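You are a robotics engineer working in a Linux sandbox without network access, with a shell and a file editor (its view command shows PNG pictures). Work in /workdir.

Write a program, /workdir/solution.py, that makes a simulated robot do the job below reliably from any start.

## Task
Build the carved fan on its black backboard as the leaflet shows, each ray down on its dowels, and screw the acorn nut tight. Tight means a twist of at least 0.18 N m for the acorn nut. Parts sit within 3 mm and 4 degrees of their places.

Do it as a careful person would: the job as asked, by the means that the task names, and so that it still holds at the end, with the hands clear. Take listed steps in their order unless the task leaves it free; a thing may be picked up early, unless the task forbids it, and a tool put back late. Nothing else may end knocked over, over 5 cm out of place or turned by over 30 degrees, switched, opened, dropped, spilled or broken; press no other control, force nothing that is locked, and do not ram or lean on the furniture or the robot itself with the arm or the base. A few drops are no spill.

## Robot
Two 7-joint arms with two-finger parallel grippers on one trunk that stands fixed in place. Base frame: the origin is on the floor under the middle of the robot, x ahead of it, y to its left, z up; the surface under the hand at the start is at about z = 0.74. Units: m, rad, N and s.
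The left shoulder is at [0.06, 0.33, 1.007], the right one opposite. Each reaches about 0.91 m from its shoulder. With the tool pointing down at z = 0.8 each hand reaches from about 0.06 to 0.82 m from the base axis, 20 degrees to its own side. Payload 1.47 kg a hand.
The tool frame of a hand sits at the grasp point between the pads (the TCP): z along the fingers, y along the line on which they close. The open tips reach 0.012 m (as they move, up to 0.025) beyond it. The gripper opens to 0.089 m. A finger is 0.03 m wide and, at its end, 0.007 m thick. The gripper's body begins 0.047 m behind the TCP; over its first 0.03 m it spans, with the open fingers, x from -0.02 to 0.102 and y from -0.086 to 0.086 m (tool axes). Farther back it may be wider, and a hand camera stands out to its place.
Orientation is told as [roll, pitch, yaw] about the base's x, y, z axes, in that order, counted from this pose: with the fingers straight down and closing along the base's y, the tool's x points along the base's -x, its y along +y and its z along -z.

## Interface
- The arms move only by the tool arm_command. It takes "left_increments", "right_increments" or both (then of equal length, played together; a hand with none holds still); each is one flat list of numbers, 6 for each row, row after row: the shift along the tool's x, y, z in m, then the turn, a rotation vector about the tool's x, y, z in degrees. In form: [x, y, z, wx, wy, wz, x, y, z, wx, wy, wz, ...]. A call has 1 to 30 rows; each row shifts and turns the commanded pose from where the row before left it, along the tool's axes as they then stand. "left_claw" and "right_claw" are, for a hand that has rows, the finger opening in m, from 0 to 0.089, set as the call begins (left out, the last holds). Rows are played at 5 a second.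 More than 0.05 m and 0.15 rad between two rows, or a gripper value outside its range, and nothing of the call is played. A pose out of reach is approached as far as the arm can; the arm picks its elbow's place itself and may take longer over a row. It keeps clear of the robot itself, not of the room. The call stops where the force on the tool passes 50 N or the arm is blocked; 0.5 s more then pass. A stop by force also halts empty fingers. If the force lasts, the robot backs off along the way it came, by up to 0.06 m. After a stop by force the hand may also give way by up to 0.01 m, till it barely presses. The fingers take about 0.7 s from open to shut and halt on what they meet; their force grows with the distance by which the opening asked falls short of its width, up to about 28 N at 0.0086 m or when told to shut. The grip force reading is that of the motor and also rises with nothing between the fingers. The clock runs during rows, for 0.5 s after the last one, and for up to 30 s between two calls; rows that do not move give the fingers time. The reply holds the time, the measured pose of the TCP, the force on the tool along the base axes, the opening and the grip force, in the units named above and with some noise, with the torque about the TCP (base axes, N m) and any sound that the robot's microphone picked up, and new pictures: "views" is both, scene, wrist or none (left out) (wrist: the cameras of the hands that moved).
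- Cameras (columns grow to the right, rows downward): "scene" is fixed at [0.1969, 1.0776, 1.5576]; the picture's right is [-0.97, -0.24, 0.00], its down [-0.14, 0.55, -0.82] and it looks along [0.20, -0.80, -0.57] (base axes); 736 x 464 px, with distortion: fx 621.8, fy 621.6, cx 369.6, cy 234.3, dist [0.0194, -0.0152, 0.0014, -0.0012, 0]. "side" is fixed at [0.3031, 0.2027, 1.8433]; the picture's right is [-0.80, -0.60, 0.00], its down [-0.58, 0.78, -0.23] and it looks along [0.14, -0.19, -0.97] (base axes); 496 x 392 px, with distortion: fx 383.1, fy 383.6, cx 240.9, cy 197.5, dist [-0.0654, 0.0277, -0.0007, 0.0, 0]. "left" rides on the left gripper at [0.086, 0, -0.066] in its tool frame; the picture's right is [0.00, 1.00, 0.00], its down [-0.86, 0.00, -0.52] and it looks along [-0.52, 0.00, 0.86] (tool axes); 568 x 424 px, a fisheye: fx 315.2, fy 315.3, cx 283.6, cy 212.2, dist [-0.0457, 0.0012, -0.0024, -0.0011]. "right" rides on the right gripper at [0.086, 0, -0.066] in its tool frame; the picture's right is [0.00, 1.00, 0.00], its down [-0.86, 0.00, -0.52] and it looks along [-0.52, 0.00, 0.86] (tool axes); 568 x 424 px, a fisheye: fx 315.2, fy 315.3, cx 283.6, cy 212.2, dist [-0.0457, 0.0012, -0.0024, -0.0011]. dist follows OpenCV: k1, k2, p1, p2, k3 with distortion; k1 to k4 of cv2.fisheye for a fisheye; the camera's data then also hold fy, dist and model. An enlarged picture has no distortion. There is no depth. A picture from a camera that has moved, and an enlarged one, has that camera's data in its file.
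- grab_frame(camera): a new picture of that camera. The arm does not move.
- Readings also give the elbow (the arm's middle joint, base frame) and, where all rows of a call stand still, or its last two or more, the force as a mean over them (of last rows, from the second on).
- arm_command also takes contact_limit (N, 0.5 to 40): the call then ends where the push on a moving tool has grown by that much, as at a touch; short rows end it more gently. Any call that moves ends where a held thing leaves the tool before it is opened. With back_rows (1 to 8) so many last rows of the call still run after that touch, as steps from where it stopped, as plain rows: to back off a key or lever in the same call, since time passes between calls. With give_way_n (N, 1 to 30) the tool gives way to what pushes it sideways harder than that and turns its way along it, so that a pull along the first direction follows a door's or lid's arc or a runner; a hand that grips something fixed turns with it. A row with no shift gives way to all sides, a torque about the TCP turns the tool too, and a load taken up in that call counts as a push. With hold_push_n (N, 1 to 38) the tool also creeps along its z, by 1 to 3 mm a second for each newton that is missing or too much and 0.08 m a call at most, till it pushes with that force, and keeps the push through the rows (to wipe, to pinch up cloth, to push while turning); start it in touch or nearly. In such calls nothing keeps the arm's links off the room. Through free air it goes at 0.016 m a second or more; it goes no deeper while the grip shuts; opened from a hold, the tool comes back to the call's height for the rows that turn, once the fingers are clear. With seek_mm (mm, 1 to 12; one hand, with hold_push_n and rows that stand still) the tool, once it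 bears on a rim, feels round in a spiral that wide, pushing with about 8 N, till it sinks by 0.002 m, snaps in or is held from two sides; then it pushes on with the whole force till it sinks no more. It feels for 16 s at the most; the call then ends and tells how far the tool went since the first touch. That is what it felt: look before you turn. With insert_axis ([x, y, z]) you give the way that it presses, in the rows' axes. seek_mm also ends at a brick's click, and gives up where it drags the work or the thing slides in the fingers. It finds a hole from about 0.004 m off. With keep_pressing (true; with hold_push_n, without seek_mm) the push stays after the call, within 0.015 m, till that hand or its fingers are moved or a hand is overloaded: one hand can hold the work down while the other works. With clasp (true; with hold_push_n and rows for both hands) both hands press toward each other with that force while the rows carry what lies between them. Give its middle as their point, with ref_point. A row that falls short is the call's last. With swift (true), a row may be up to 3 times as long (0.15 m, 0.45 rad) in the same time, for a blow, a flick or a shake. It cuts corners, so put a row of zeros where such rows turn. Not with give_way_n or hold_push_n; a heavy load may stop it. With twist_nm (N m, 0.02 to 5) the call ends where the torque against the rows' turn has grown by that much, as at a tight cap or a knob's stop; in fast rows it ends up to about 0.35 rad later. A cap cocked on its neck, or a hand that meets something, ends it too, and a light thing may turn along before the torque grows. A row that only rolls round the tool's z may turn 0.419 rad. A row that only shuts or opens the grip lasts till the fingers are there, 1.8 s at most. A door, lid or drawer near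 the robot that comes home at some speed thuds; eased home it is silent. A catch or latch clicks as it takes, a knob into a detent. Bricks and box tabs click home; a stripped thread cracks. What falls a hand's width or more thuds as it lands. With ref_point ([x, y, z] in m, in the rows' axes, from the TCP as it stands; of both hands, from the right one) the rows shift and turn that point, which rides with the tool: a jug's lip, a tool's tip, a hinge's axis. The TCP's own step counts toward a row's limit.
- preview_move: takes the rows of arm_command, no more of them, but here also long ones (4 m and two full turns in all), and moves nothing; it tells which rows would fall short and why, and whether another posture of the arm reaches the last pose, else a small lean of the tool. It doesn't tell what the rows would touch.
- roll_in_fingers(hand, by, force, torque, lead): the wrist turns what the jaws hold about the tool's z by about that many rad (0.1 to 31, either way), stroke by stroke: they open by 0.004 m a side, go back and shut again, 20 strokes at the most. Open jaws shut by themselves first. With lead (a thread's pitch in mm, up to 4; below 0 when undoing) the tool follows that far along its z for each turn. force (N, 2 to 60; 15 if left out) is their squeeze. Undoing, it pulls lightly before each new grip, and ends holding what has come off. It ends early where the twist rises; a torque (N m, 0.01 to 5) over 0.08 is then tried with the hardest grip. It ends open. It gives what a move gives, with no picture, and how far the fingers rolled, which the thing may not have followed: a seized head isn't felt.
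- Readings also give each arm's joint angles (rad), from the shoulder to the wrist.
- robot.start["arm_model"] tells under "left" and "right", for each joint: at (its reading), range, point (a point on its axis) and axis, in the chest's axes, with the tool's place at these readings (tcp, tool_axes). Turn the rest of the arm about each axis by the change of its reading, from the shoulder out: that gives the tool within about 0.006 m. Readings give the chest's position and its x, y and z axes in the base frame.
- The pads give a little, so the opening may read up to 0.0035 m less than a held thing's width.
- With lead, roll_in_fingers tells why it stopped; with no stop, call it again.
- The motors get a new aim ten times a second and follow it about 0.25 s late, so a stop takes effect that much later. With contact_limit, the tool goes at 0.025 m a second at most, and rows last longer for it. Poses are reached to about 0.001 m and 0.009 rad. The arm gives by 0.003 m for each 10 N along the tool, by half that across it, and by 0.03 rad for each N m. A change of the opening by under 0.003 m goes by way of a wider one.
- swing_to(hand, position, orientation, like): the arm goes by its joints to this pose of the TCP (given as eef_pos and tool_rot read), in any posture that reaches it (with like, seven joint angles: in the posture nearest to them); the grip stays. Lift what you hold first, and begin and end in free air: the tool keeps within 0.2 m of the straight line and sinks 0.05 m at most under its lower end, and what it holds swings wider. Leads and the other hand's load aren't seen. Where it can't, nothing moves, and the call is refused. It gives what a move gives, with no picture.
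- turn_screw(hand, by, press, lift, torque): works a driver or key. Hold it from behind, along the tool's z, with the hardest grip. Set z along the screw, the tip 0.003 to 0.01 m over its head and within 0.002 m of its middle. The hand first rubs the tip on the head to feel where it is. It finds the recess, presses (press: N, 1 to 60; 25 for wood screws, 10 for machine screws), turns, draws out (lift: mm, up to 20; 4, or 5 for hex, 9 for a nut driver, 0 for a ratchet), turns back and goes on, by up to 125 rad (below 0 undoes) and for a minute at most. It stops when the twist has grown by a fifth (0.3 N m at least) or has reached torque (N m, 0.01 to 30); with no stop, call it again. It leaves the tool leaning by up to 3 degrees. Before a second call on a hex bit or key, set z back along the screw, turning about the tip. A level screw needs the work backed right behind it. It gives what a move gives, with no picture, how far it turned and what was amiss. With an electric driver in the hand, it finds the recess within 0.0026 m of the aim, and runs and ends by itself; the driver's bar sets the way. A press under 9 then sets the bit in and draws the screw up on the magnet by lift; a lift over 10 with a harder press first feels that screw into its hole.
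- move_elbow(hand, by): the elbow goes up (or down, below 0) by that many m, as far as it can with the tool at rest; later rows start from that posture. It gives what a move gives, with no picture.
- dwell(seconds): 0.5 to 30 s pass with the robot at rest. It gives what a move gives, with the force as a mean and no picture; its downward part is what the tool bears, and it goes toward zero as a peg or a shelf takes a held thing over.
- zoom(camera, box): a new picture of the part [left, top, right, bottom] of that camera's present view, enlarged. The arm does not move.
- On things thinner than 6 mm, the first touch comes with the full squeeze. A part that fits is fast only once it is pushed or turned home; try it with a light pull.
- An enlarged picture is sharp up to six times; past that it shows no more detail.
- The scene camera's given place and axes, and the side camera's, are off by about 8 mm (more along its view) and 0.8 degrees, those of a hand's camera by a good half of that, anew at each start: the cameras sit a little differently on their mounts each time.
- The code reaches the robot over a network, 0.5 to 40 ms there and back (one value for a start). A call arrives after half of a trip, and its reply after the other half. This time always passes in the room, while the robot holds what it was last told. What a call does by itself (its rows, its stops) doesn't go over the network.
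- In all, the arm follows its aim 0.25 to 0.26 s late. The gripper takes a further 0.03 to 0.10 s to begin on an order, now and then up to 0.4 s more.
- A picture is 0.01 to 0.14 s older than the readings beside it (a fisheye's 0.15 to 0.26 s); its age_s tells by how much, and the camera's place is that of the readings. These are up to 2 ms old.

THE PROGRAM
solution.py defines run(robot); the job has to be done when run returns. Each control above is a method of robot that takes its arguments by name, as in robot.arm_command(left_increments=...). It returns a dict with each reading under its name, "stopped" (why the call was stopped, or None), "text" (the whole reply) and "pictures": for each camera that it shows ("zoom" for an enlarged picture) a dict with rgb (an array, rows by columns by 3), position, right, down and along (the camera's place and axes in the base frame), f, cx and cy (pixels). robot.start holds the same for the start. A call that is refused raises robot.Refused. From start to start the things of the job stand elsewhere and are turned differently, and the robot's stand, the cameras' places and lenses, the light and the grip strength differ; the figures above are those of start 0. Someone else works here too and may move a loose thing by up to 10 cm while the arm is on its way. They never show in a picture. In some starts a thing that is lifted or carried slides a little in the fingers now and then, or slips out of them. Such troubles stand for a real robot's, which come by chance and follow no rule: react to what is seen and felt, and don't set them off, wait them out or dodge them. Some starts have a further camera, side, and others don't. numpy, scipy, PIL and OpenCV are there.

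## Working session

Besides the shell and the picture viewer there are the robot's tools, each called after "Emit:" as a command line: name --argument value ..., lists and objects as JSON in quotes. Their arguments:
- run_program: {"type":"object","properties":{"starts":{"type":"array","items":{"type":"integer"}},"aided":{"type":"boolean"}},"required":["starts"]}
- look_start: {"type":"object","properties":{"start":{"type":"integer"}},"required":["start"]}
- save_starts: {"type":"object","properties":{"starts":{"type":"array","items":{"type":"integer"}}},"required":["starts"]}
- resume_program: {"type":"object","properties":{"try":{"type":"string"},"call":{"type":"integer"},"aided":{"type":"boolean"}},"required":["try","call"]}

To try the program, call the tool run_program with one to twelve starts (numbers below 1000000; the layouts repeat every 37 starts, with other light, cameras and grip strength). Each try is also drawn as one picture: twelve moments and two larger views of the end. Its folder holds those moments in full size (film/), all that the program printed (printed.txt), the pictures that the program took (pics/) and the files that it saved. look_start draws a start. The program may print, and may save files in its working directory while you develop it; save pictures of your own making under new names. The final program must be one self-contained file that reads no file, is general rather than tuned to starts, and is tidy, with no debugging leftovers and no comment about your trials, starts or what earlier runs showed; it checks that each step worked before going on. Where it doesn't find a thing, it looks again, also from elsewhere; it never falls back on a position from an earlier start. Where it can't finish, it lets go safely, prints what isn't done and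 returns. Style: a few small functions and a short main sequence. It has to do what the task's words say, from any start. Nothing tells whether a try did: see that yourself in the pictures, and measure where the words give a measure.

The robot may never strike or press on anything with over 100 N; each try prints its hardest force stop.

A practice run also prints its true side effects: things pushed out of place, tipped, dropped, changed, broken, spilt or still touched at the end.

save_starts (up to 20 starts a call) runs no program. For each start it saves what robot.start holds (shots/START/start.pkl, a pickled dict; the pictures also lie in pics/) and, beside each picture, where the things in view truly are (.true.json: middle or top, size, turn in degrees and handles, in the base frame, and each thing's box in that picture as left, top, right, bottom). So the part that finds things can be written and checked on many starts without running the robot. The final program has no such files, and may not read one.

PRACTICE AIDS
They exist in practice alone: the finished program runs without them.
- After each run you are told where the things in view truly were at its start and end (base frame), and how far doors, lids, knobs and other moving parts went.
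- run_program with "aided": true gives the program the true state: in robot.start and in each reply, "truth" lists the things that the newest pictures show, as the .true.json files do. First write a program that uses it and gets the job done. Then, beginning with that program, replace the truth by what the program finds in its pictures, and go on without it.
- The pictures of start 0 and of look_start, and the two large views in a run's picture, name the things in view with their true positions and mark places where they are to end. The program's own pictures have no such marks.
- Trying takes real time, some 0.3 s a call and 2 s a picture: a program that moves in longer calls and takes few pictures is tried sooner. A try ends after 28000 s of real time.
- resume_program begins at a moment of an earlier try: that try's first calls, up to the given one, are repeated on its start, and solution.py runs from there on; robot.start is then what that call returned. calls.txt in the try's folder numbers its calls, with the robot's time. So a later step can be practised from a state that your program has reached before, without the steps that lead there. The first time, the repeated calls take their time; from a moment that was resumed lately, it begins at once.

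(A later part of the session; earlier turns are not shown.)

```bash
cd /workdir && sed -n 1,420p solution.py
```

```text
"""Build the carved fan: thirteen rays on their dowels, the hub, then the acorn nut.

The hand cameras find everything by fitting the outlines of the known shapes to their pictures.
Poses are 4 x 4 matrices in metres. The frames of the board, the rays and the hub have their
origin at the fan's pivot, z up from the face that they meet on and x along the (middle) ray.
"""
import itertools
import time
from contextlib import suppress
from dataclasses import dataclass, replace

import cv2
import numpy as np
from scipy.optimize import linear_sum_assignment
from scipy.spatial.transform import Rotation

MM = 0.001
DEG = np.pi / 180
TABLE = 0.74


class Trouble(Exception):
    """A step that could not be done."""


# ---------------------------------------------------------------- geometry

def shift(x=0.0, y=0.0, z=0.0):
    pose = np.eye(4)
    pose[:3, 3] = x, y, z
    return pose


def turn(x=0.0, y=0.0, z=0.0):
    pose = np.eye(4)
    pose[:3, :3] = cv2.Rodrigues(np.array([x, y, z], float))[0]
    return pose


def inverse(pose):
    return np.linalg.inv(pose)


def apply(pose, points):
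    return np.asarray(points) @ pose[:3, :3].T + pose[:3, 3]


def rotation_vector(pose):
    return Rotation.from_matrix(pose[:3, :3]).as_rotvec()


def heading(vector):
    return np.arctan2(vector[1], vector[0])


def norm(vectors):
    return np.linalg.norm(vectors, axis=-1)


def lifted(pose, height):
    return shift(z=height) @ pose


def nudged(pose, change, centre):
    """The pose, shifted and turned along its own axes about one of its points."""
    return pose @ shift(*(centre + change[:3])) @ turn(*change[3:6]) @ shift(*-centre)


def ring(radius, z, x=0.0, y=0.0, corners=24):
    angle = np.arange(corners) * 2 * np.pi / corners
    return np.c_[x + radius * np.cos(angle), y + radius * np.sin(angle), np.full(corners, z)]


def slab(outline, bottom, top, rounding):
    """The corners of a convex plate with a rounded upper edge; outline(inset) gives its plan."""
    layers = [(0.9, bottom), (0, bottom + 0.9), (0, top - rounding), (0.3 * rounding, top - 0.3 * rounding),
              (rounding, top)]
    return np.vstack([np.insert(outline(inset), 2, z, axis=1) for inset, z in layers])


def half_round(length, half_width, back):
    def outline(inset):
        angle = np.linspace(-90, 90, 49) * DEG
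        arc = np.c_[(length - inset) * np.cos(angle), (half_width - inset) * np.sin(angle)]
        return np.vstack([arc, [[inset - back, half_width - inset], [inset - back, inset - half_width]]])
    return outline


def petal(end, half_width, slope):
    def outline(inset):
        angle = np.linspace(-90, 90, 9) * DEG
        half, root = half_width - inset, 36 + inset
        arc = np.c_[end - half_width + half * np.cos(angle), half * np.sin(angle)]
        side = np.array([[half_width / slope, half], [root, root * slope - inset]])
        return np.vstack([arc, side, side[::-1] * [1, -1]])
    return outline


def peg(x, y, top, length):
    return np.vstack([ring(1.8, top, x, y), ring(3, top - 1.35, x, y), ring(3, top - length, x, y)])


# ---------------------------------------------------------------- the kit (sizes in mm)

@dataclass(eq=False)
class Kind:
    name: str
    solid: np.ndarray            # corners of its convex body
    holes: np.ndarray            # middles of the holes' upper rims
    grips: np.ndarray            # where along x the fingers may take it, the best place first
    width: float                 # between the fingers there
    level: float = 0.0           # of its underside above the board, once in place

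    def __post_init__(self):
        self.upright = self      # the kind that it is when it lies the right way up
        self.frame = np.eye(4)   # that kind's frame in its own
        self.rest = np.eye(4)    # the pose in which it is set down to come to lie that way
        self.solid, self.grips = self.solid * MM, np.array(self.grips) * MM
        self.holes = np.reshape(self.holes, (-1, 3)) * MM
        self.width, self.level = self.width * MM, self.level * MM
        self.centre = (self.solid.min(0) + self.solid.max(0)) / 2
        self.height = self.solid[:, 2].max()
        self.marks = self.holes if len(self.holes) else np.zeros((1, 3))


def lower_ray(name, end):
    grips = [x for x in (126, 134, 118, 142, 150) if x < end - 12]
    return Kind(name, slab(petal(end, 14, 0.122), 0, 14, 1.6), [[70, 0, 13.85], [end - 22, 0, 12]], grips, 28)


def upper_ray(name, end):
    grips = [x for x in (117, 124, 110, 132, 140) if x < end - 11]
    return Kind(name, slab(petal(end, 17.1, 0.1494), 0, 14, 1.6), [[64, 0, 13.7], [end / 2 + 26, 0, 12]], grips, 34, 14)


def upset(ray, roll, width, tipping):
    """A ray that has rolled over. Let go with the given tipping, it falls with its carved face up."""
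    def grounded(pose):
        body = apply(pose, ray.solid)
        return shift(0, -body[:, 1].mean(), -body[:, 2].min()) @ pose
    rolled = grounded(turn(x=roll * DEG))
    kind = Kind(ray.name, apply(rolled, ray.solid) / MM, [], ray.grips / MM, width)
    kind.upright, kind.frame, kind.rest = ray, rolled, grounded(tipping) @ inverse(rolled)
    return kind


SHORTEST, SHORT = lower_ray("shortest walnut ray", 150), lower_ray("short walnut ray", 164)
LONG, LONGEST = lower_ray("long walnut ray", 178), lower_ray("longest walnut ray", 192)
SHORT_LIME, LONG_LIME = upper_ray("short lime ray", 136), upper_ray("long lime ray", 164)
CHERRY = upper_ray("middle cherry ray", 150)
HUB = Kind("hub", slab(half_round(49, 49, 5), 0, 13, 2),
           [[6, -23, 13], [6, 23, 13], [20, 0, 13]], [22], 54, 28)
NUT_PROFILE = [(12.75, 0), (13.65, 11.3), (13.75, 18.2), (12.45, 22.4), (9.3, 27.3), (4.8, 30.8), (1, 32.5)]
NUT = Kind("acorn nut", np.vstack([ring(*level) for level in NUT_PROFILE]), [], [0], 27.6, 41)
RAYS = [SHORTEST, SHORT, LONG, LONGEST, SHORT_LIME, CHERRY, LONG_LIME]
PLATES = RAYS + [HUB]
ON_TIP = shift(36 * MM) @ turn(y=-77 * DEG) @ shift(-36 * MM)
UPSET = {ray: [upset(ray, 90, 14, turn(x=50 * DEG)), upset(ray, -90, 14, turn(x=-50 * DEG)),
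               upset(ray, 180, ray.width / MM, ON_TIP)] for ray in RAYS}
HOLE_RADIUS = 3.5 * MM
STUD, STUD_TOP = 20 * MM, 47.7 * MM
THREAD_PITCH = 1.0               # mm
BOARD_THICKNESS = 20 * MM
BOARD_PLATE = slab(half_round(202.7, 157.7, 19.8), -20, 0, 2.5) * MM
BOARD_CENTRE = np.array([80, 0, 0]) * MM
BOSS = slab(half_round(32, 32, 5), 0, 27, 1) * MM


@dataclass(eq=False)
class Slot:
    kind: Kind
    angle: float = 0.0
    filled: bool = False

    def __post_init__(self):
        self.pose = turn(z=self.angle * DEG) @ shift(STUD * (self.kind is NUT), 0, self.kind.level)

    def pegs(self):
        """The dowels that stand in this place, as convex bodies in the board's frame."""
        if self.kind is NUT:
            return [peg(STUD / MM, 0, STUD_TOP / MM, 7) * MM]
        tops = (9, 9) if self.kind is HUB else (9, 11.5)
        return [apply(self.pose, peg(*hole[:2] / MM, top, 7) * MM) for hole, top in zip(self.kind.holes, tops)]

    def offset(self, board, pose):
        """How far a part at some pose is beside this place, and how far above it."""
        off = apply(inverse(board @ self.pose) @ pose, self.kind.marks) - self.kind.marks
        return norm(off[:, :2]).max(), off[:, 2].max()


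def leaflet():
    """The places to fill, step by step."""
    def mirrored(*pairs):
        return [Slot(kind, side * angle) for kind, angle in pairs for side in (1, -1)]
    return [mirrored((SHORTEST, 78), (SHORT, 52)),
            mirrored((LONG, 26)) + [Slot(LONGEST)],
            mirrored((SHORT_LIME, 65), (CHERRY, 39), (LONG_LIME, 13)),
            [Slot(HUB)],
            [Slot(NUT)]]


# ---------------------------------------------------------------- pictures

def tip_depth(opening):
    """How far the fingertips reach beyond the tool point."""
    return np.interp(opening, [0.03, 0.045, 0.055, 0.07, 0.089], [0.025, 0.024, 0.022, 0.0187, 0.0125])


def finger_bodies(opening):
    """Convex bodies round the fingers and their links, in the tool's frame."""
    half, tip = opening / 2, tip_depth(opening)
    pad = itertools.product((-0.0155, 0.0155), (half - 0.0003, half + 0.009), (tip + 0.0005, tip - 0.04))
    link = [*itertools.product((-0.016, 0.016), (half + 0.002, half + 0.013), [tip - 0.012]),
            *itertools.product((-0.021, 0.021), (half + 0.002, half + 0.026), [tip - 0.036]),
            *itertools.product((-0.021, 0.021), (0.012, half + 0.042), [-0.047])]
    return [np.array(body) * [1, side, 1] for body in (list(pad), link) for side in (1, -1)]


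class View:
    """A picture of a hand camera, free of distortion."""

    def __init__(self, picture, arm):
        self.arm, self.opening = arm, arm.opening
        self.rgb, self.f = picture["rgb"], picture["f"]
        self.centre = np.array([picture["cx"], picture["cy"] - 0.4])
        self.stated = camera_pose(picture)
        self.tool = self.stated @ inverse(arm.stated_mount)
        self.blind = np.zeros(self.rgb.shape[:2], np.uint8)
        if "dist" in picture:
            self.straighten(picture)
        self.rgb = self.rgb.astype(np.float32)
        for body in finger_bodies(self.opening):
            self.paint(self.blind, apply(inverse(arm.mount), body), 1)
        self.blind[:2], self.blind[-2:], self.blind[:, :2], self.blind[:, -2:] = 1, 1, 1, 1

    def straighten(self, picture):
        lens = np.array([[self.f, 0, picture["cx"]], [0, picture["fy"], picture["cy"]], [0, 0, 1]])
        size = int(2.9 * self.f), int(1.8 * self.f)
        self.centre = np.array(size) / 2
        maps = cv2.fisheye.initUndistortRectifyMap(lens, np.array(picture["dist"]), np.eye(3), self.matrix(),
                                                   size, cv2.CV_32FC1)
        self.blind = cv2.remap(self.blind, *maps, cv2.INTER_NEAREST, borderValue=1)
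        self.blind[np.hypot(maps[0] - picture["cx"], maps[1] - picture["cy"]) > 0.95 * self.f] = 1
        self.rgb = cv2.remap(self.rgb, *maps, cv2.INTER_CUBIC)

    @property
    def pose(self):
        return self.tool @ self.arm.mount

    def matrix(self):
        return np.array([[self.f, 0, self.centre[0]], [0, self.f, self.centre[1]], [0, 0, 1]])

    def pixels(self, seen):
        """Pixels of points that are given in the camera's frame."""
        return seen[..., :2] / np.maximum(seen[..., 2:], 0.01) * self.f + self.centre

    def paint(self, canvas, seen, value):
        hull = cv2.convexHull(np.round(self.pixels(seen)).astype(np.int32))
        cv2.fillConvexPoly(canvas, hull, float(value))

    def plan(self, corner, size, pixel, z):
        """The picture laid onto a level plane: its colours, and where they can be trusted."""
        grid = np.array([[pixel, 0, corner[0]], [0, pixel, corner[1]], [0, 0, z], [0, 0, 1]])
        warp = self.matrix() @ inverse(self.pose)[:3] @ grid
        rgb = cv2.warpPerspective(self.rgb, warp, size, flags=cv2.WARP_INVERSE_MAP | cv2.INTER_LINEAR)
        blind = cv2.warpPerspective(self.blind, warp, size, flags=cv2.WARP_INVERSE_MAP | cv2.INTER_NEAREST,
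                                    borderValue=1)
        columns, rows = np.meshgrid(np.arange(size[0]), np.arange(size[1]))
        ahead = warp[2, 0] * columns + warp[2, 1] * rows + warp[2, 2] > 0.02
        return rgb, (blind == 0) & ahead


def camera_pose(picture):
    pose = shift(*picture["position"])
    pose[:3, :3] = Rotation.from_matrix(np.c_[picture["right"], picture["down"], picture["along"]]).as_matrix()
    return pose


def disc(size):
    return cv2.getStructuringElement(cv2.MORPH_ELLIPSE, (size, size))


def sample(image, pixels, outside=0):
    """The image's values at a table of pixels."""
    pixels = np.atleast_3d(pixels).astype(np.float32)
    mode = cv2.INTER_LINEAR if image.ndim == 3 else cv2.INTER_NEAREST
    return cv2.remap(image, pixels[..., 0], pixels[..., 1], mode, borderValue=outside)


# ---------------------------------------------------------------- fitting outlines to pictures

UNSEEN = 0.55                    # what holes count for where none are in sight


@dataclass
class Edge:
    """A closed outline of a model: that of a convex body, or the rim of a hole."""
    corners: np.ndarray
    contrast: int = 0            # 1: lighter inside, -1: darker inside, 0: either
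    weight: float = 1.0
    spacing: float = 2 * MM      # of the places where it is sought
    span: float = 1.0            # how far from its place it may be sought
    hole: bool = False
    cover: float = 0.0           # it is hidden by bodies that stand higher than this
    floor: float = -1.0          # below this height the body goes on and shows no edge


@dataclass
class Fit:
    change: np.ndarray
    outline: float               # share of the visible outlines that the pictures bear out
    holes: float                 # the same for the holes' rims
    count: int                   # places where an edge was found
    missed: int                  # and where none was
    pose: np.ndarray = None

    @property
    def merit(self):
        return self.outline + self.holes

    @property
    def good(self):
        return self.outline > 0.5 and self.holes > 0.5 and self.count > 25


def part_edges(kind, pose=np.eye(4), weight=1.0):
    """A part's outline and the rims of its holes on both faces."""
    body = apply(pose, kind.solid)
    top, spacing = body[:, 2].max(), (1 if kind is NUT else 2) * MM
    rims = [rim for x, y, z in kind.upright.holes
            for rim in (ring(HOLE_RADIUS, z, x, y), ring(HOLE_RADIUS, 0, x, y)[::-1])]
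    return [Edge(body, 0, weight, spacing, cover=top),
            *(Edge(apply(pose @ kind.frame, rim), -1, weight, 0.9 * MM, 4 * MM, True, top) for rim in rims)]


def board_edges(slots):
    """The board's outline, the dowels that are still bare and the parts that are on it."""
    edges = [Edge(BOARD_PLATE, -1, 0.5, 5 * MM), Edge(BOSS, 1, 0.6, span=3 * MM, cover=BOSS[:, 2].max())]
    for slot in slots:
        if slot.filled:
            edges += part_edges(slot.kind, slot.pose, 0.4)[:1]
        else:
            on_boss = slot.kind in (HUB, NUT)
            edges += [Edge(body, 1 - on_boss, 1 - 0.4 * on_boss, 1.2 * MM, 3 * MM,
                           cover=body[:, 2].max(), floor=body[:, 2].min() + MM) for body in slot.pegs()]
    return edges


def outline_points(edge, view, to_camera):
    """Model points along an edge's silhouette, and the silhouette's outward normals in the picture."""
    seen = apply(to_camera, edge.corners)
    pixels = view.pixels(seen)
    hull = cv2.convexHull(pixels.astype(np.float32), returnPoints=False).ravel()
    hull = np.r_[hull, hull[0]]
    sides = np.diff(pixels[hull], axis=0)
    lengths = norm(sides) + 1e-9
    ends = np.r_[0, np.cumsum(lengths)]
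    step = max(1.5, edge.spacing * view.f / norm(seen.mean(0)), ends[-1] / 400)
    along = np.arange(step / 2, ends[-1], step)
    side = np.searchsorted(ends, along) - 1
    share = (along - ends[side]) / lengths[side]
    near, far = seen[hull[side], 2], seen[hull[side + 1], 2]
    share = (share * near / (share * near + (1 - share) * far))[:, None]
    points = edge.corners[hull[side]] * (1 - share) + edge.corners[hull[side + 1]] * share
    return points, np.c_[sides[side, 1], -sides[side, 0]] / lengths[side, None]


def facing(seen):
    """How squarely a camera looks onto a flat outline that runs anticlockwise; below 0 from behind."""
    normal = np.cross(seen[1] - seen[0], seen[2] - seen[1])
    return -normal @ seen.mean(0) / norm(normal) / norm(seen.mean(0))


def visible_points(edges, view, to_camera, span, hidden_by):
    """One row for each place where an edge should show: point, normal, contrast, weight, hole."""
    heights = np.zeros_like(view.blind)
    for edge in sorted((edge for edge in edges if not edge.hole), key=lambda edge: edge.cover):
        view.paint(heights, apply(to_camera, edge.corners), edge.cover / MM)
    for body in hidden_by:
        view.paint(heights, apply(inverse(view.pose), body), 255)
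    heights = cv2.dilate(np.maximum(heights, 255 * view.blind), np.ones((5, 5)))
    rows = []
    for edge in edges:
        if edge.span >= span and (not edge.hole or facing(apply(to_camera, edge.corners)) > 0.35):
            points, normals = outline_points(edge, view, to_camera)
            marks = np.tile([edge.contrast, edge.weight, edge.hole, edge.cover], (len(points), 1))
            rows.append(np.c_[points, normals, marks][points[:, 2] > edge.floor])
    rows = np.vstack(rows)
    seen = apply(to_camera, rows[:, :3])
    shown = sample(heights, view.pixels(seen)[None], 255)[0] <= rows[:, 8] / MM + 1
    return rows[shown & (seen[:, 2] > 0.03), :8]


def nearest_edges(view, pixels, normals, contrast, spans):
    """How far along each normal the best edge lies (in pixels), and whether there is one."""
    reach = np.ceil(spans.max()) + 2
    offsets = np.arange(-reach, reach + 0.1, 0.5)
    lines = pixels[:, None] + offsets[:, None] * normals[:, None]
    aside = normals[:, None, ::-1] * [0.7, -0.7]
    colours = (sample(view.rgb, lines + aside) + sample(view.rgb, lines - aside)) / 2
    slope, offsets = colours[:, 2:] - colours[:, :-2], offsets[1:-1]
    strength = norm(slope) / np.sqrt(3)
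    strength[contrast[:, None] * slope.sum(2) > 0] = 0
    strength[sample(view.blind, lines[:, 1:-1], 1) > 0] = 0
    relative = strength / np.sqrt(colours[:, 1:-1].mean(2) + 10)
    peak = (strength >= np.roll(strength, 1, 1)) & (strength >= np.roll(strength, -1, 1))
    distance = abs(offsets) / spans[:, None]
    merit = np.sqrt(relative) * np.exp(-0.7 * distance ** 2) * peak * (distance <= 1) * (relative > 0.3)
    best, each = merit.argmax(1), np.arange(len(pixels))
    crest = np.clip(strength - 0.6 * strength[each, best, None], 0, None)
    crest *= abs(offsets - offsets[best, None]) < 1.6
    return crest @ offsets / (crest.sum(1) + 1e-9), merit[each, best] > 0


def match_edges(edges, view, to_camera, span, hidden_by):
    """The visible model points, each with its edge in the picture and the size of a pixel there."""
    rows = visible_points(edges, view, to_camera, span, hidden_by)
    if len(rows) == 0:
        return rows, np.zeros((0, 2)), np.zeros(0), np.zeros(0, bool)
    seen = apply(to_camera, rows[:, :3])
```

```bash
cd /workdir && sed -n 420,900p solution.py
```

```text
    seen = apply(to_camera, rows[:, :3])
    pixels, pixel = view.pixels(seen), seen[:, 2] / view.f
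    offsets, found = nearest_edges(view, pixels, rows[:, 3:5], rows[:, 5], np.maximum(span / pixel, 1.6))
    return rows, pixels + offsets[:, None] * rows[:, 3:5], pixel, found


def fit_edges(edges, views, to_camera, spread, spans, hidden_by=()):
    """The change that lays a model best on the pictures' edges.

    to_camera(change, view) places the model, spread is the likely size of each entry of the
    change and spans (mm) are the ever smaller distances over which edges are sought.
    """
    change, spread = np.zeros(len(spread)), np.asarray(spread, float)
    for span in np.array(spans) * MM:
        matches = [match_edges(edges, view, to_camera(change, view), span, hidden_by) for view in views]
        rows, _, pixel, found = (np.concatenate(column) for column in zip(*matches))

        def misses(trial):
            return np.concatenate([((view.pixels(apply(to_camera(trial, view), row[:, :3])) - goal)
                                    * row[:, 3:5]).sum(1) * size
                                   for view, (row, goal, size, _) in zip(views, matches)])

        noise = np.maximum(span / 4, 0.4 * pixel)
        slopes = np.array([misses(change + 1e-5 * axis) for axis in np.eye(len(change))])
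        slopes = (slopes - misses(change)).T / 1e-5 * spread
        for _ in range(4):
            miss = misses(change)
            weights = found * rows[:, 6] / (noise ** 2 + miss ** 2) / 6
            normal = slopes.T @ (slopes * weights[:, None]) + np.eye(len(change))
            change = change - spread * np.linalg.solve(normal, slopes.T @ (weights * miss) + change / spread)
    hit, hole = found & (abs(misses(change)) < np.maximum(0.5 * MM, pixel)), rows[:, 7] > 0
    outline = hit[~hole].mean() if (~hole).sum() > 8 else 0
    return Fit(change, outline, hit[hole].mean() if hole.sum() > 8 else UNSEEN, hit.sum(), (~hit).sum())


def fit_pose(edges, views, pose, centre, spread, spans, hidden_by=()):
    """A model's pose in the room, refined from a guess; spread holds three mm and three degrees."""
    def to_camera(change, view):
        return inverse(view.pose) @ nudged(pose, change, centre)
    fit = fit_edges(edges, views, to_camera, np.multiply(spread, [MM] * 3 + [DEG] * 3), spans, hidden_by)
    fit.pose = nudged(pose, fit.change, centre)
    return fit


def find_board(views):
    """The rough pose of the dark half-round that shows best in any of the pictures."""
    pixel, half, best = 4 * MM, 36, (0.0, None)
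    rim = half_round(0.203, 0.158, 0.02)
    for view in views:
        corner = view.pose[:2, 3] - 0.6
        rgb, seen = view.plan(corner, (300, 300), pixel, TABLE + BOARD_THICKNESS)
        if not seen.any():
            continue
        light = np.log(rgb.mean(2) + 10)
        dark = np.clip((np.percentile(light[seen], 80) - light - 0.65) / 0.3, -1, 1) * seen
        for angle in np.arange(0, 360, 5) * DEG:
            pose = turn(z=angle) @ shift(*-BOARD_CENTRE)
            pattern = np.zeros((2 * half + 21, 2 * half + 21), np.float32)
            for inset, value in ((-0.014, -1), (-0.002, 0), (0.002, 1), (0.012, 0.15)):
                corners = apply(pose, np.insert(rim(inset), 2, 0, axis=1))[:, :2] / pixel + half + 10
                cv2.fillConvexPoly(pattern, np.round(corners).astype(np.int32), value)
            score = cv2.filter2D(dark.astype(np.float32), -1, pattern / abs(pattern).sum(),
                                 borderType=cv2.BORDER_CONSTANT)
            _, peak, _, place = cv2.minMaxLoc(score)
            if peak > best[0]:
                best = peak, shift(*(corner + np.array(place) * pixel), TABLE + BOARD_THICKNESS) @ pose
    return best


SCATTER = np.array([2 * MM, 4 * MM, 7 * MM, 8 * DEG, 5 * DEG, 1.5 * DEG])


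@dataclass(eq=False)
class Part:
    kind: Kind
    pose: np.ndarray
    merit: float = 0.0           # how well it was seen

    @property
    def place(self):
        return apply(self.pose, self.kind.centre)

    @property
    def body(self):
        return apply(self.pose, self.kind.solid)


def peaks(image, least, apart):
    """Where an image has local maxima, the highest first."""
    rows, columns = np.nonzero((image > least) & (image == cv2.dilate(image, np.ones((apart, apart)))))
    return np.c_[columns, rows][np.argsort(-image[rows, columns])]


def rim_probes(kind):
    """Places just inside and just outside a part's plan."""
    corners = cv2.convexHull(kind.solid[:, :2].astype(np.float32))[:, 0]
    corners = np.vstack([corners, corners[0]])
    ends = np.r_[0, np.cumsum(norm(np.diff(corners, axis=0)))]
    x, y = (np.interp(np.arange(40) / 40 * ends[-1], ends, column) for column in corners.T)
    outward = np.c_[np.roll(y, -1) - np.roll(y, 1), np.roll(x, 1) - np.roll(x, -1), 0 * x]
    return np.c_[x, y, 0 * x] + np.multiply.outer([-3 * MM, 7 * MM], outward / norm(outward)[:, None])


def plate_guesses(rgb, seen):
    """Rays and hubs that pairs of holes suggest in a plan of 1 mm a pixel."""
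    light = cv2.GaussianBlur(np.log(rgb.mean(2) + 20), None, 1.3)
    around = cv2.erode(light, cv2.circle(np.zeros((11, 11), np.uint8), (5, 5), 5, 1))
    spots = np.insert(peaks(cv2.blur(around - light, (3, 3)) * seen, 0.02, 7)[:80] * MM, 2, 0, axis=1)
    colours, guesses = np.log(cv2.blur(rgb, (3, 3)) + 10), []
    for kind in PLATES:
        (first, second), probes = kind.holes[:2] * [1, 1, 0], rim_probes(kind)
        misfit = abs(norm(spots[:, None] - spots) - norm(second - first))
        for a, b in zip(*np.nonzero(misfit < 0.03 * norm(second - first) + 3.5 * MM)):
            angle = heading(spots[b] - spots[a]) - heading(second - first)
            pose = shift(*(spots[a] + spots[b]) / 2) @ turn(z=angle) @ shift(*-(first + second) / 2)
            inside, outside = sample(colours, apply(pose, probes)[..., :2] / MM)
            wood = np.median(inside, 0)
            merit = (norm(inside - wood) < 0.5).mean() * np.minimum(norm(outside - wood) / 0.2, 1).mean()
            if merit > 0.35 and wood[0] > wood[2] + 0.05:
                guesses.append(Part(kind, pose, merit - 20 * misfit[a, b]))
    return sorted(guesses, key=lambda part: -part.merit)[:50]


def nut_guesses(rgb, seen):
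    """Nuts that round red spots suggest in such a plan."""
    red = cv2.GaussianBlur(np.log((rgb[..., 0] + 5) / (rgb[..., 1] + 5)), None, 2.0)
    inside = cv2.erode(red, disc(15))
    ring_kernel = cv2.circle(np.zeros((53, 53), np.float32), (26, 26), 25, 1)
    contrast = cv2.blur(inside, (7, 7)) - cv2.filter2D(red, -1, ring_kernel / ring_kernel.sum())
    return [Part(NUT, shift(*spot * MM)) for spot in peaks(contrast * seen, 0.15, 21)[:8]]


def edge_guesses(rgb, seen, kind):
    """Rays on edge that narrow rectangles suggest in such a plan."""
    colours = cv2.GaussianBlur(np.log(cv2.resize(rgb, None, None, 0.5, 0.5, cv2.INTER_AREA) + 20), None, 0.7)
    lines = ((cv2.Sobel(colours, -1, 1, 0) + 1j * cv2.Sobel(colours, -1, 0, 1)) ** 2).sum(2)
    lines *= cv2.erode(np.uint8(seen), disc(9))[::2, ::2] / (abs(lines) + 0.15)
    half, angles, scores = np.ptp(kind.solid, axis=0) / 2, np.arange(0, 180, 3) * DEG, []
    for angle in angles:
        corners = apply(turn(z=angle), half * [[1, 1, 0], [1, -1, 0], [-1, -1, 0], [-1, 1, 0]])[:, :2] / (2 * MM) + 45
        sides = np.int32(np.stack([corners, np.roll(corners, -1, 0)], 1).round())
        pattern = cv2.polylines(np.zeros((91, 91), np.float32), sides[::2], False, 1.5, 2)
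        pattern = cv2.polylines(pattern, sides[1::2], False, -1)
        scores.append(cv2.filter2D(np.float32((lines * np.exp(-2j * angle)).real), -1, pattern / abs(pattern).sum()))
    best, woody = angles[np.argmax(scores, 0)], colours[..., 0] > colours[..., 2] + 0.05
    return [Part(kind, shift(2 * x * MM, 2 * y * MM, -0.007) @ turn(z=best[y, x]) @ shift(*-kind.centre[:2]))
            for x, y in peaks(np.max(scores, 0) * woody, 0.45, 7)[:6]]


def fit_part(part, views, spread=(6, 6, 5, 10, 6, 8), spans=(6, 4, 2.5, 1.5, 1, 0.6)):
    return fit_pose(part_edges(part.kind), views, part.pose, part.kind.centre, spread, spans)


def postures(part):
    """The ways in which a part may rest: as it seems to, turned over, tipped or, for the nut, on its side."""
    if part.kind is NUT:
        lying = [turn(z=angle * DEG) @ turn(y=88 * DEG) for angle in range(0, 360, 20)]
        return [part.pose] + [shift(*part.place) @ way @ shift(*-NUT.centre) for way in [np.eye(4)] + lying]
    top = part.kind.centre + [0, 0, part.kind.height / 2]
    axes = [] if part.kind is HUB else np.eye(3)[:1] if part.kind in RAYS else np.eye(3)
    turned = [nudged(part.pose, np.r_[0, 0, 0, np.pi * axis], part.kind.centre) for axis in axes]
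    tipped = [nudged(part.pose, np.r_[0, 0, 0, roll * DEG, 0, 0], top) for roll in (22, -22, 44, -44)]
    return [part.pose] + turned + tipped


def best_fit(part, views, rounds):
    """The best of many fits: from each posture of a part, in later rounds from poses scattered round them."""
    best, chance = fit_part(part, views), np.random.default_rng(0)
    for count in range(rounds):
        for pose in postures(Part(part.kind, best.pose) if count % 2 else part):
            if best.merit > (1.45 if part.kind is NUT else 1.85):
                return best
            pose = nudged(pose, chance.normal(size=6) * SCATTER * (count > 0), part.kind.centre)
            best = max(best, fit_part(Part(part.kind, pose), views), key=lambda fit: fit.merit)
    return best


def flute(ray):
    """The corners of the hollow that is carved into a ray's face."""
    along = 57 * MM + np.array([0.2, 0.42, 0.64, 0.82, 0.955, 1]) * (ray.solid[:, 0].max() - 61.6 * MM)
    side = np.c_[along, np.array([0.34, 0.53, 0.655, 0.7, 0.5, 0]) * ray.width / 2, np.full(6, ray.height)]
    return np.vstack([side * [1, -1, 1], side[-2::-1]])


def carving(ray, pose, view):
    """How sharp a step in brightness a picture shows along the rim of that hollow."""
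    corners = flute(ray)
    sides = np.diff(corners, axis=0)
    across = np.cross(sides, [0, 0, 1]) / norm(sides)[:, None]
    offsets = np.arange(-9, 10)[:, None] * MM / 4
    lines = np.linspace(corners[:-1], corners[1:], 19)[2:-2, :, None] + offsets * across[:, None]
    pixels = view.pixels(apply(inverse(view.pose) @ pose, lines))
    light = np.sqrt(sample(view.rgb, pixels.reshape(15, -1, 2)).mean((0, 2))).reshape(len(sides), -1)
    steps = light[:, 4:] - light[:, :-4]
    return np.median(abs(steps[:, 4:-4] - (steps[:, :-8] + steps[:, 8:]) / 2).max(1))


def as_it_lies(ray, pose, views):
    """The kind and the pose of a ray, by the side that is up and by where its carved face shows."""
    sides = [pose, nudged(pose, np.r_[0, 0, 0, np.pi, 0, 0], ray.centre)]
    squareness = np.array([[facing(apply(inverse(view.pose) @ side, flute(ray))) for view in views] for side in sides])
    front = squareness.max(1).argmax()
    carved = any(carving(ray, sides[front], view) > 0.21
                 for view, square in zip(views, squareness[front]) if square > 0.35)
    pose = fit_part(Part(ray, sides[front if carved else 1 - front]), views, spans=(2.5, 1.5, 1, 0.6)).pose
    return max(((kind, pose @ inverse(kind.frame)) for kind in [ray] + UPSET[ray]), key=lambda way: way[1][2, 2])


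def overlap(first, second, share=0.3):
    """Whether two bodies, seen from above, have more than a share of the smaller one in common."""
    plans = [cv2.convexHull((body[:, :2] / MM).astype(np.float32)) for body in (first, second)]
    return cv2.intersectConvexConvex(*plans)[0] > share * min(map(cv2.contourArea, plans))


def distinct(parts):
    """The parts, without those that lie where a likelier one does."""
    kept = []
    for part in sorted(parts, key=lambda part: -part.merit):
        if not any(overlap(part.body, other.body) for other in kept):
            kept.append(part)
    return kept


def find_parts(view, middle, kinds, heights, expected, credible):
    """The parts of some kinds that a picture shows round a point, at about some heights over the table."""
    corner, guesses, found = middle[:2] - 0.25, list(expected), []
    for height in heights:
        plan = view.plan(corner, (500, 500), MM, TABLE + height + 0.014)
        on_edge = [guess for kind in kinds if kind.upright is not kind for guess in edge_guesses(*plan, kind)]
        guesses += [Part(guess.kind, shift(*corner, TABLE + height) @ guess.pose)
                    for guess in plate_guesses(*plan) + nut_guesses(*plan) + on_edge if guess.kind in kinds]
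    for guess in guesses:
        if not any(other.merit > 1.85 and overlap(guess.body, other.body) for other in found):
            fit = fit_part(guess, [view])
            if guess in expected or max(fit.outline, fit.holes) > 0.5:
                fit = best_fit(guess, [view], 24 if guess in expected else 1)
            part = Part(guess.kind, fit.pose, fit.merit)
            if fit.good and credible(part):
                found.append(part)
    return distinct(found)


# ---------------------------------------------------------------- the arms

FINGERS_DOWN = turn(y=np.pi)
WRIST_REACH = 0.636              # from the shoulder to the wrist, with the elbow still a little bent
MOST_LEAN = 54 * DEG
CARRY_HEIGHT = TABLE + 0.12
OPEN = 0.089
SETTLING = 0.4                   # seconds till a picture shows the arm at rest


class Arm:
    """One arm with its gripper and camera. It keeps track of the pose that it was last told."""

    def __init__(self, robot, side):
        self.robot, self.side, self.reading = robot, side, robot.start
        self.outward = 1 if side == "left" else -1
        chest = np.eye(4)
        chest[:3, :3], chest[:3, 3] = np.transpose(robot.start["chest axes"]), robot.start["chest position"]
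        self.shoulder = apply(chest, robot.start["arm_model"][side]["point"][1])
        self.aim = self.pose
        self.load = None             # the part in the fingers, with its pose in the tool's frame
        self.lens = robot.start["pictures"][side]
        self.mount = self.stated_mount = inverse(self.pose) @ camera_pose(self.lens)

    def read(self, name):
        return self.reading[f"{self.side}_{name}"]

    @property
    def pose(self):
        pose = shift(*self.read("eef_pos"))
        pose[:3, :3] = Rotation.from_euler("xyz", self.read("tool_rot")).as_matrix()
        return pose @ FINGERS_DOWN

    @property
    def opening(self):
        return self.read("width")

    @property
    def joints(self):
        return self.read("joint angles")

    @property
    def holding(self):
        return self.load is not None and abs(self.opening - self.load.kind.width) < 4 * MM

    @property
    def overstretched(self):
        return "out of reach" in self.reading["text"]

    def load_bodies(self):
        return [apply(self.pose, self.load.body)] if self.load else []

    def posed(self, point, lean, swivel):
        """A tool pose. It leans (outward, leftward) and swivels as seen from the shoulder;
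        at a swivel of pi the camera is on the far side, at 0 the last joint meets its stop."""
        bearing = turn(z=heading(point - self.shoulder))
        return shift(*point) @ bearing @ turn(lean[1], -lean[0], 0) @ turn(z=swivel) @ FINGERS_DOWN

    def stance(self, pose):
        """The lean and the swivel of a tool pose."""
        local = turn(z=-heading(pose[:3, 3] - self.shoulder)) @ pose
        lean = local[:2, 2] / np.sinc(np.arccos(np.clip(-local[2, 2], -1, 1)) / np.pi)
        upright = turn(-lean[1], lean[0], 0) @ local
        return lean, heading(-upright[:2, 0]) % (2 * np.pi)

    def strain(self, poses):
        """A cost for each tool pose, which grows toward the arm's limits and is infinite beyond them."""
        ahead, along, reach = poses[..., :3, 0], poses[..., :3, 2], poses[..., :3, 3] - self.shoulder
        flange = reach - 0.247 * along
        stretch = np.hypot((flange * along).sum(-1), norm(np.cross(flange, along)) - 0.076)
        facing = ahead[..., :2] + along[..., :2] * ahead[..., 2:] / (1.0001 - along[..., 2:])
        distance = norm(reach[..., :2])
        twist = np.arccos(np.clip((facing * reach[..., :2]).sum(-1) / distance, -1, 1)) / DEG
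        sideways = np.cross(reach, along)[..., 2] / distance
        cost = (np.maximum(stretch - 0.61, 0) * 40 + np.maximum(0.27 - stretch, 0) * 10
                + np.maximum(twist - 100, 0) / 40 + sideways ** 2)
        within = (0.18 < stretch) & (stretch < WRIST_REACH) & (distance > 0.22)
        return np.where(within & (twist < 145) & (along[..., 2] < -np.cos(MOST_LEAN)), cost, np.inf)

    def column_strain(self, poses):
        """The same for tool poses that are reached from above."""
        return np.maximum(self.strain(poses), self.strain(lifted(poses, 0.08)))

    def play(self, path, opening=None, **options):
        """Run through tool poses, one a row. Tells whether the arm stopped on the way."""
        for first in range(0, len(path), 30):
            poses = [self.aim] + path[first:first + 30]
            steps = [inverse(a) @ b for a, b in zip(poses, poses[1:])]
            rows = np.concatenate([np.r_[step[:3, 3], rotation_vector(step) / DEG] for step in steps])
            options[f"{self.side}_increments"] = rows.tolist()
            if opening is not None:
                options[f"{self.side}_claw"] = float(min(opening, OPEN))
            self.reading = self.robot.arm_command(**options)
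            if self.reading["stopped"] or self.overstretched:
                self.aim = self.pose
                return True
            self.aim = poses[-1]
        return False

    def glide(self, goals, step, **options):
        """Go in straight lines from where the tool really is, by so many metres a row."""
        self.aim = self.pose
        ends = [self.aim, *goals]
        return self.play([pose for a, b in zip(ends, ends[1:]) for pose in line(a, b, step, b is goals[-1])], **options)

    def rise(self):
        self.play(line(self.aim, raised(self.aim), 0.02) if self.aim[2, 3] < CARRY_HEIGHT - MM else [])

    def travel(self, goal, **options):
        """Go up, across and down, turning the hand the way round that its last joint allows.
        Tells whether the arm stopped short."""
        lean, swivel = self.stance(self.aim)
        joint = np.pi + self.outward * self.joints[6]
        swivel += 2 * np.pi * np.round((joint - swivel) / (2 * np.pi))
        first = np.r_[raised(self.aim)[:3, 3], lean, swivel]
        last = np.r_[raised(goal)[:3, 3], *self.stance(goal)]
        if self.load:
            first[2] = max(first[2], last[2])

        def at(share):
            state = first + share * (last - first)
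            return self.posed(state[:3], state[3:5], state[5])

        probes = [at(share) for share in np.linspace(0, 1, 21)]
        rows = 20 * max(norm(rotation_vector(inverse(a) @ b)) for a, b in zip(probes, probes[1:])) / 0.14
        rows = max(rows, norm(last[:3] - first[:3]) / 0.045)
        path = line(self.aim, at(0), 0.02) + [at(share) for share in shares(rows, True)]
        if not self.play(path + line(at(1), goal, 0.015, True), **options) and gap(self.pose, goal) < 8 * MM:
            return False
        self.aim = self.pose
        if self.overstretched:
            self.glide([shift(*0.08 * (self.shoulder - self.pose[:3, 3])) @ self.pose], 0.02, contact_limit=4)
        return True

    def squeeze(self, opening):
        self.play([self.aim], opening)

    def roll(self, by, twist):
        """Screw what stands between the fingers down by so many rad. Tells whether the twist was reached."""
        self.reading = self.robot.roll_in_fingers(hand=self.side, by=by, lead=THREAD_PITCH, torque=twist)
        self.aim = self.pose
        return "torque asked" in (self.reading["stopped"] or "")

    def look(self):
        time.sleep(SETTLING)
        return View(self.robot.grab_frame(camera=self.side)["pictures"][self.side], self)

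    def zoom(self, points):
        """An enlarged picture round some points of the room."""
        seen = apply(inverse(self.pose @ self.mount), points)
        off_axis = np.arctan2(norm(seen[:, :2]), seen[:, 2])
        pixels = seen[:, :2] * (self.lens["f"] * off_axis / (norm(seen[:, :2]) + 1e-9))[:, None]
        limit = np.array(self.lens["rgb"].shape[1::-1]) * [0.36, 0.45]
        low, high = np.clip(pixels.min(0) - 12, -limit, limit - 60), np.clip(pixels.max(0) + 12, 60 - limit, limit)
        box = np.r_[low, high] + [self.lens["cx"], self.lens["cy"]] * 2
        time.sleep(SETTLING)
        return View(self.robot.zoom(camera=self.side, box=box.round().tolist())["pictures"]["zoom"], self)

    def viewpoint(self, target, distance, swivel, slant, across):
        """The easiest tool pose from which the camera sees a point clear of the fingers, at about
        this swivel and with about this slant along some level axes; None if there is none."""
        sight = self.mount[:3, :3] @ [0, -np.sin(12 * DEG), np.cos(12 * DEG)]
        options = []
        for change, outward, aside in itertools.product((0, -30, 30, -60, 60), range(-20, 51, 10), range(-30, 31, 15)):
            pose = self.posed(target, np.array([outward, aside]) * DEG, swivel + change * DEG)
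            pose = pose @ shift(*-(self.mount[:3, 3] + distance * sight))
            seen_at = np.arcsin(norm(across @ pose[:3, :3] @ sight))
            if pose[2, 3] > CARRY_HEIGHT - 0.01:
                cost = abs(seen_at - slant) / DEG / 7 + abs(change) / 30 + np.hypot(outward, aside) / 60
                options.append((cost + self.strain(pose), pose))
        cost, pose = min(options, key=lambda option: option[0], default=(np.inf, None))
        return pose if cost < np.inf else None

    def park(self):
        """Wait on the arm's own side, well above the work."""
        point = self.shoulder + [0.31, 0.13 * self.outward, 0.0]
        if norm(self.aim[:3, 3] - point) > 0.02:
            self.travel(self.posed(point, (0, 0), np.clip(self.stance(self.aim)[1], 120 * DEG, 240 * DEG)))

    def unwind(self):
        """Swing back to the plain posture if the elbow has wandered toward the joints' stops."""
        if abs(self.joints[2]) > 0.75 and not self.load:
            self.park()
            like = [-self.outward * heading(self.pose[:3, 3] - self.shoulder), self.joints[1], 0, self.joints[3],
                    0, self.joints[5], self.outward * (self.stance(self.pose)[1] - np.pi)]
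            with suppress(self.robot.Refused):
                self.reading = self.robot.swing_to(hand=self.side, position=self.read("eef_pos"),
                                                   orientation=self.read("tool_rot"), like=np.array(like).tolist())
            self.aim = self.pose


def shares(rows, ease):
    """How much of a way is done after each row; eased, the last rows grow short."""
    rows = max(1, int(np.ceil(rows)))
    return [row / rows for row in range(1, rows)] + [1 - rest / rows for rest in (0.4, 0.1) if ease] + [1.0]


def line(first, last, step, ease=False):
    """The poses on the straight way between two, at most so many metres apart."""
    way, rotation = last[:3, 3] - first[:3, 3], rotation_vector(inverse(first) @ last)
    rows = max(norm(way) / step, norm(rotation) / min(0.14, 10 * step))
    return [shift(*way * share) @ first @ turn(*rotation * share) for share in shares(rows, ease) if rows > 1e-3]


def raised(pose):
    return lifted(pose, max(CARRY_HEIGHT - pose[2, 3], 0))


def gap(first, last):
    """How far two poses are apart; a turn counts as the way that it makes at 5 cm."""
    return norm(first[:3, 3] - last[:3, 3]) + 0.05 * norm(rotation_vector(inverse(first) @ last))


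# ---------------------------------------------------------------- finding things

MAP_CORNER, MAP_SIZE, MAP_PIXEL = np.array([-0.1, -1.1]), (600, 1100), 2 * MM


def relief(bodies, corner, size, pixel, floor):
    """A map of the heights of some bodies."""
    heights = np.full(size[::-1], floor, np.float32)
    for body in sorted(bodies, key=lambda body: body[:, 2].max()):
        plan = np.round((body[:, :2] - corner) / pixel).astype(np.int32)
        cv2.fillConvexPoly(heights, cv2.convexHull(plan), max(floor, body[:, 2].max()))
    return heights


def covered(bodies):
    """The map of the table that shows where some bodies lie."""
    return relief(bodies, MAP_CORNER, MAP_SIZE, MAP_PIXEL, 0) > 0


def room(free):
    """How far each place on that map lies inside a free area."""
    return cv2.distanceTransform(np.uint8(free), cv2.DIST_L2, 3) * MAP_PIXEL


class Bench:
    """What is known of the work: the board, its places and the parts that still lie about."""
```

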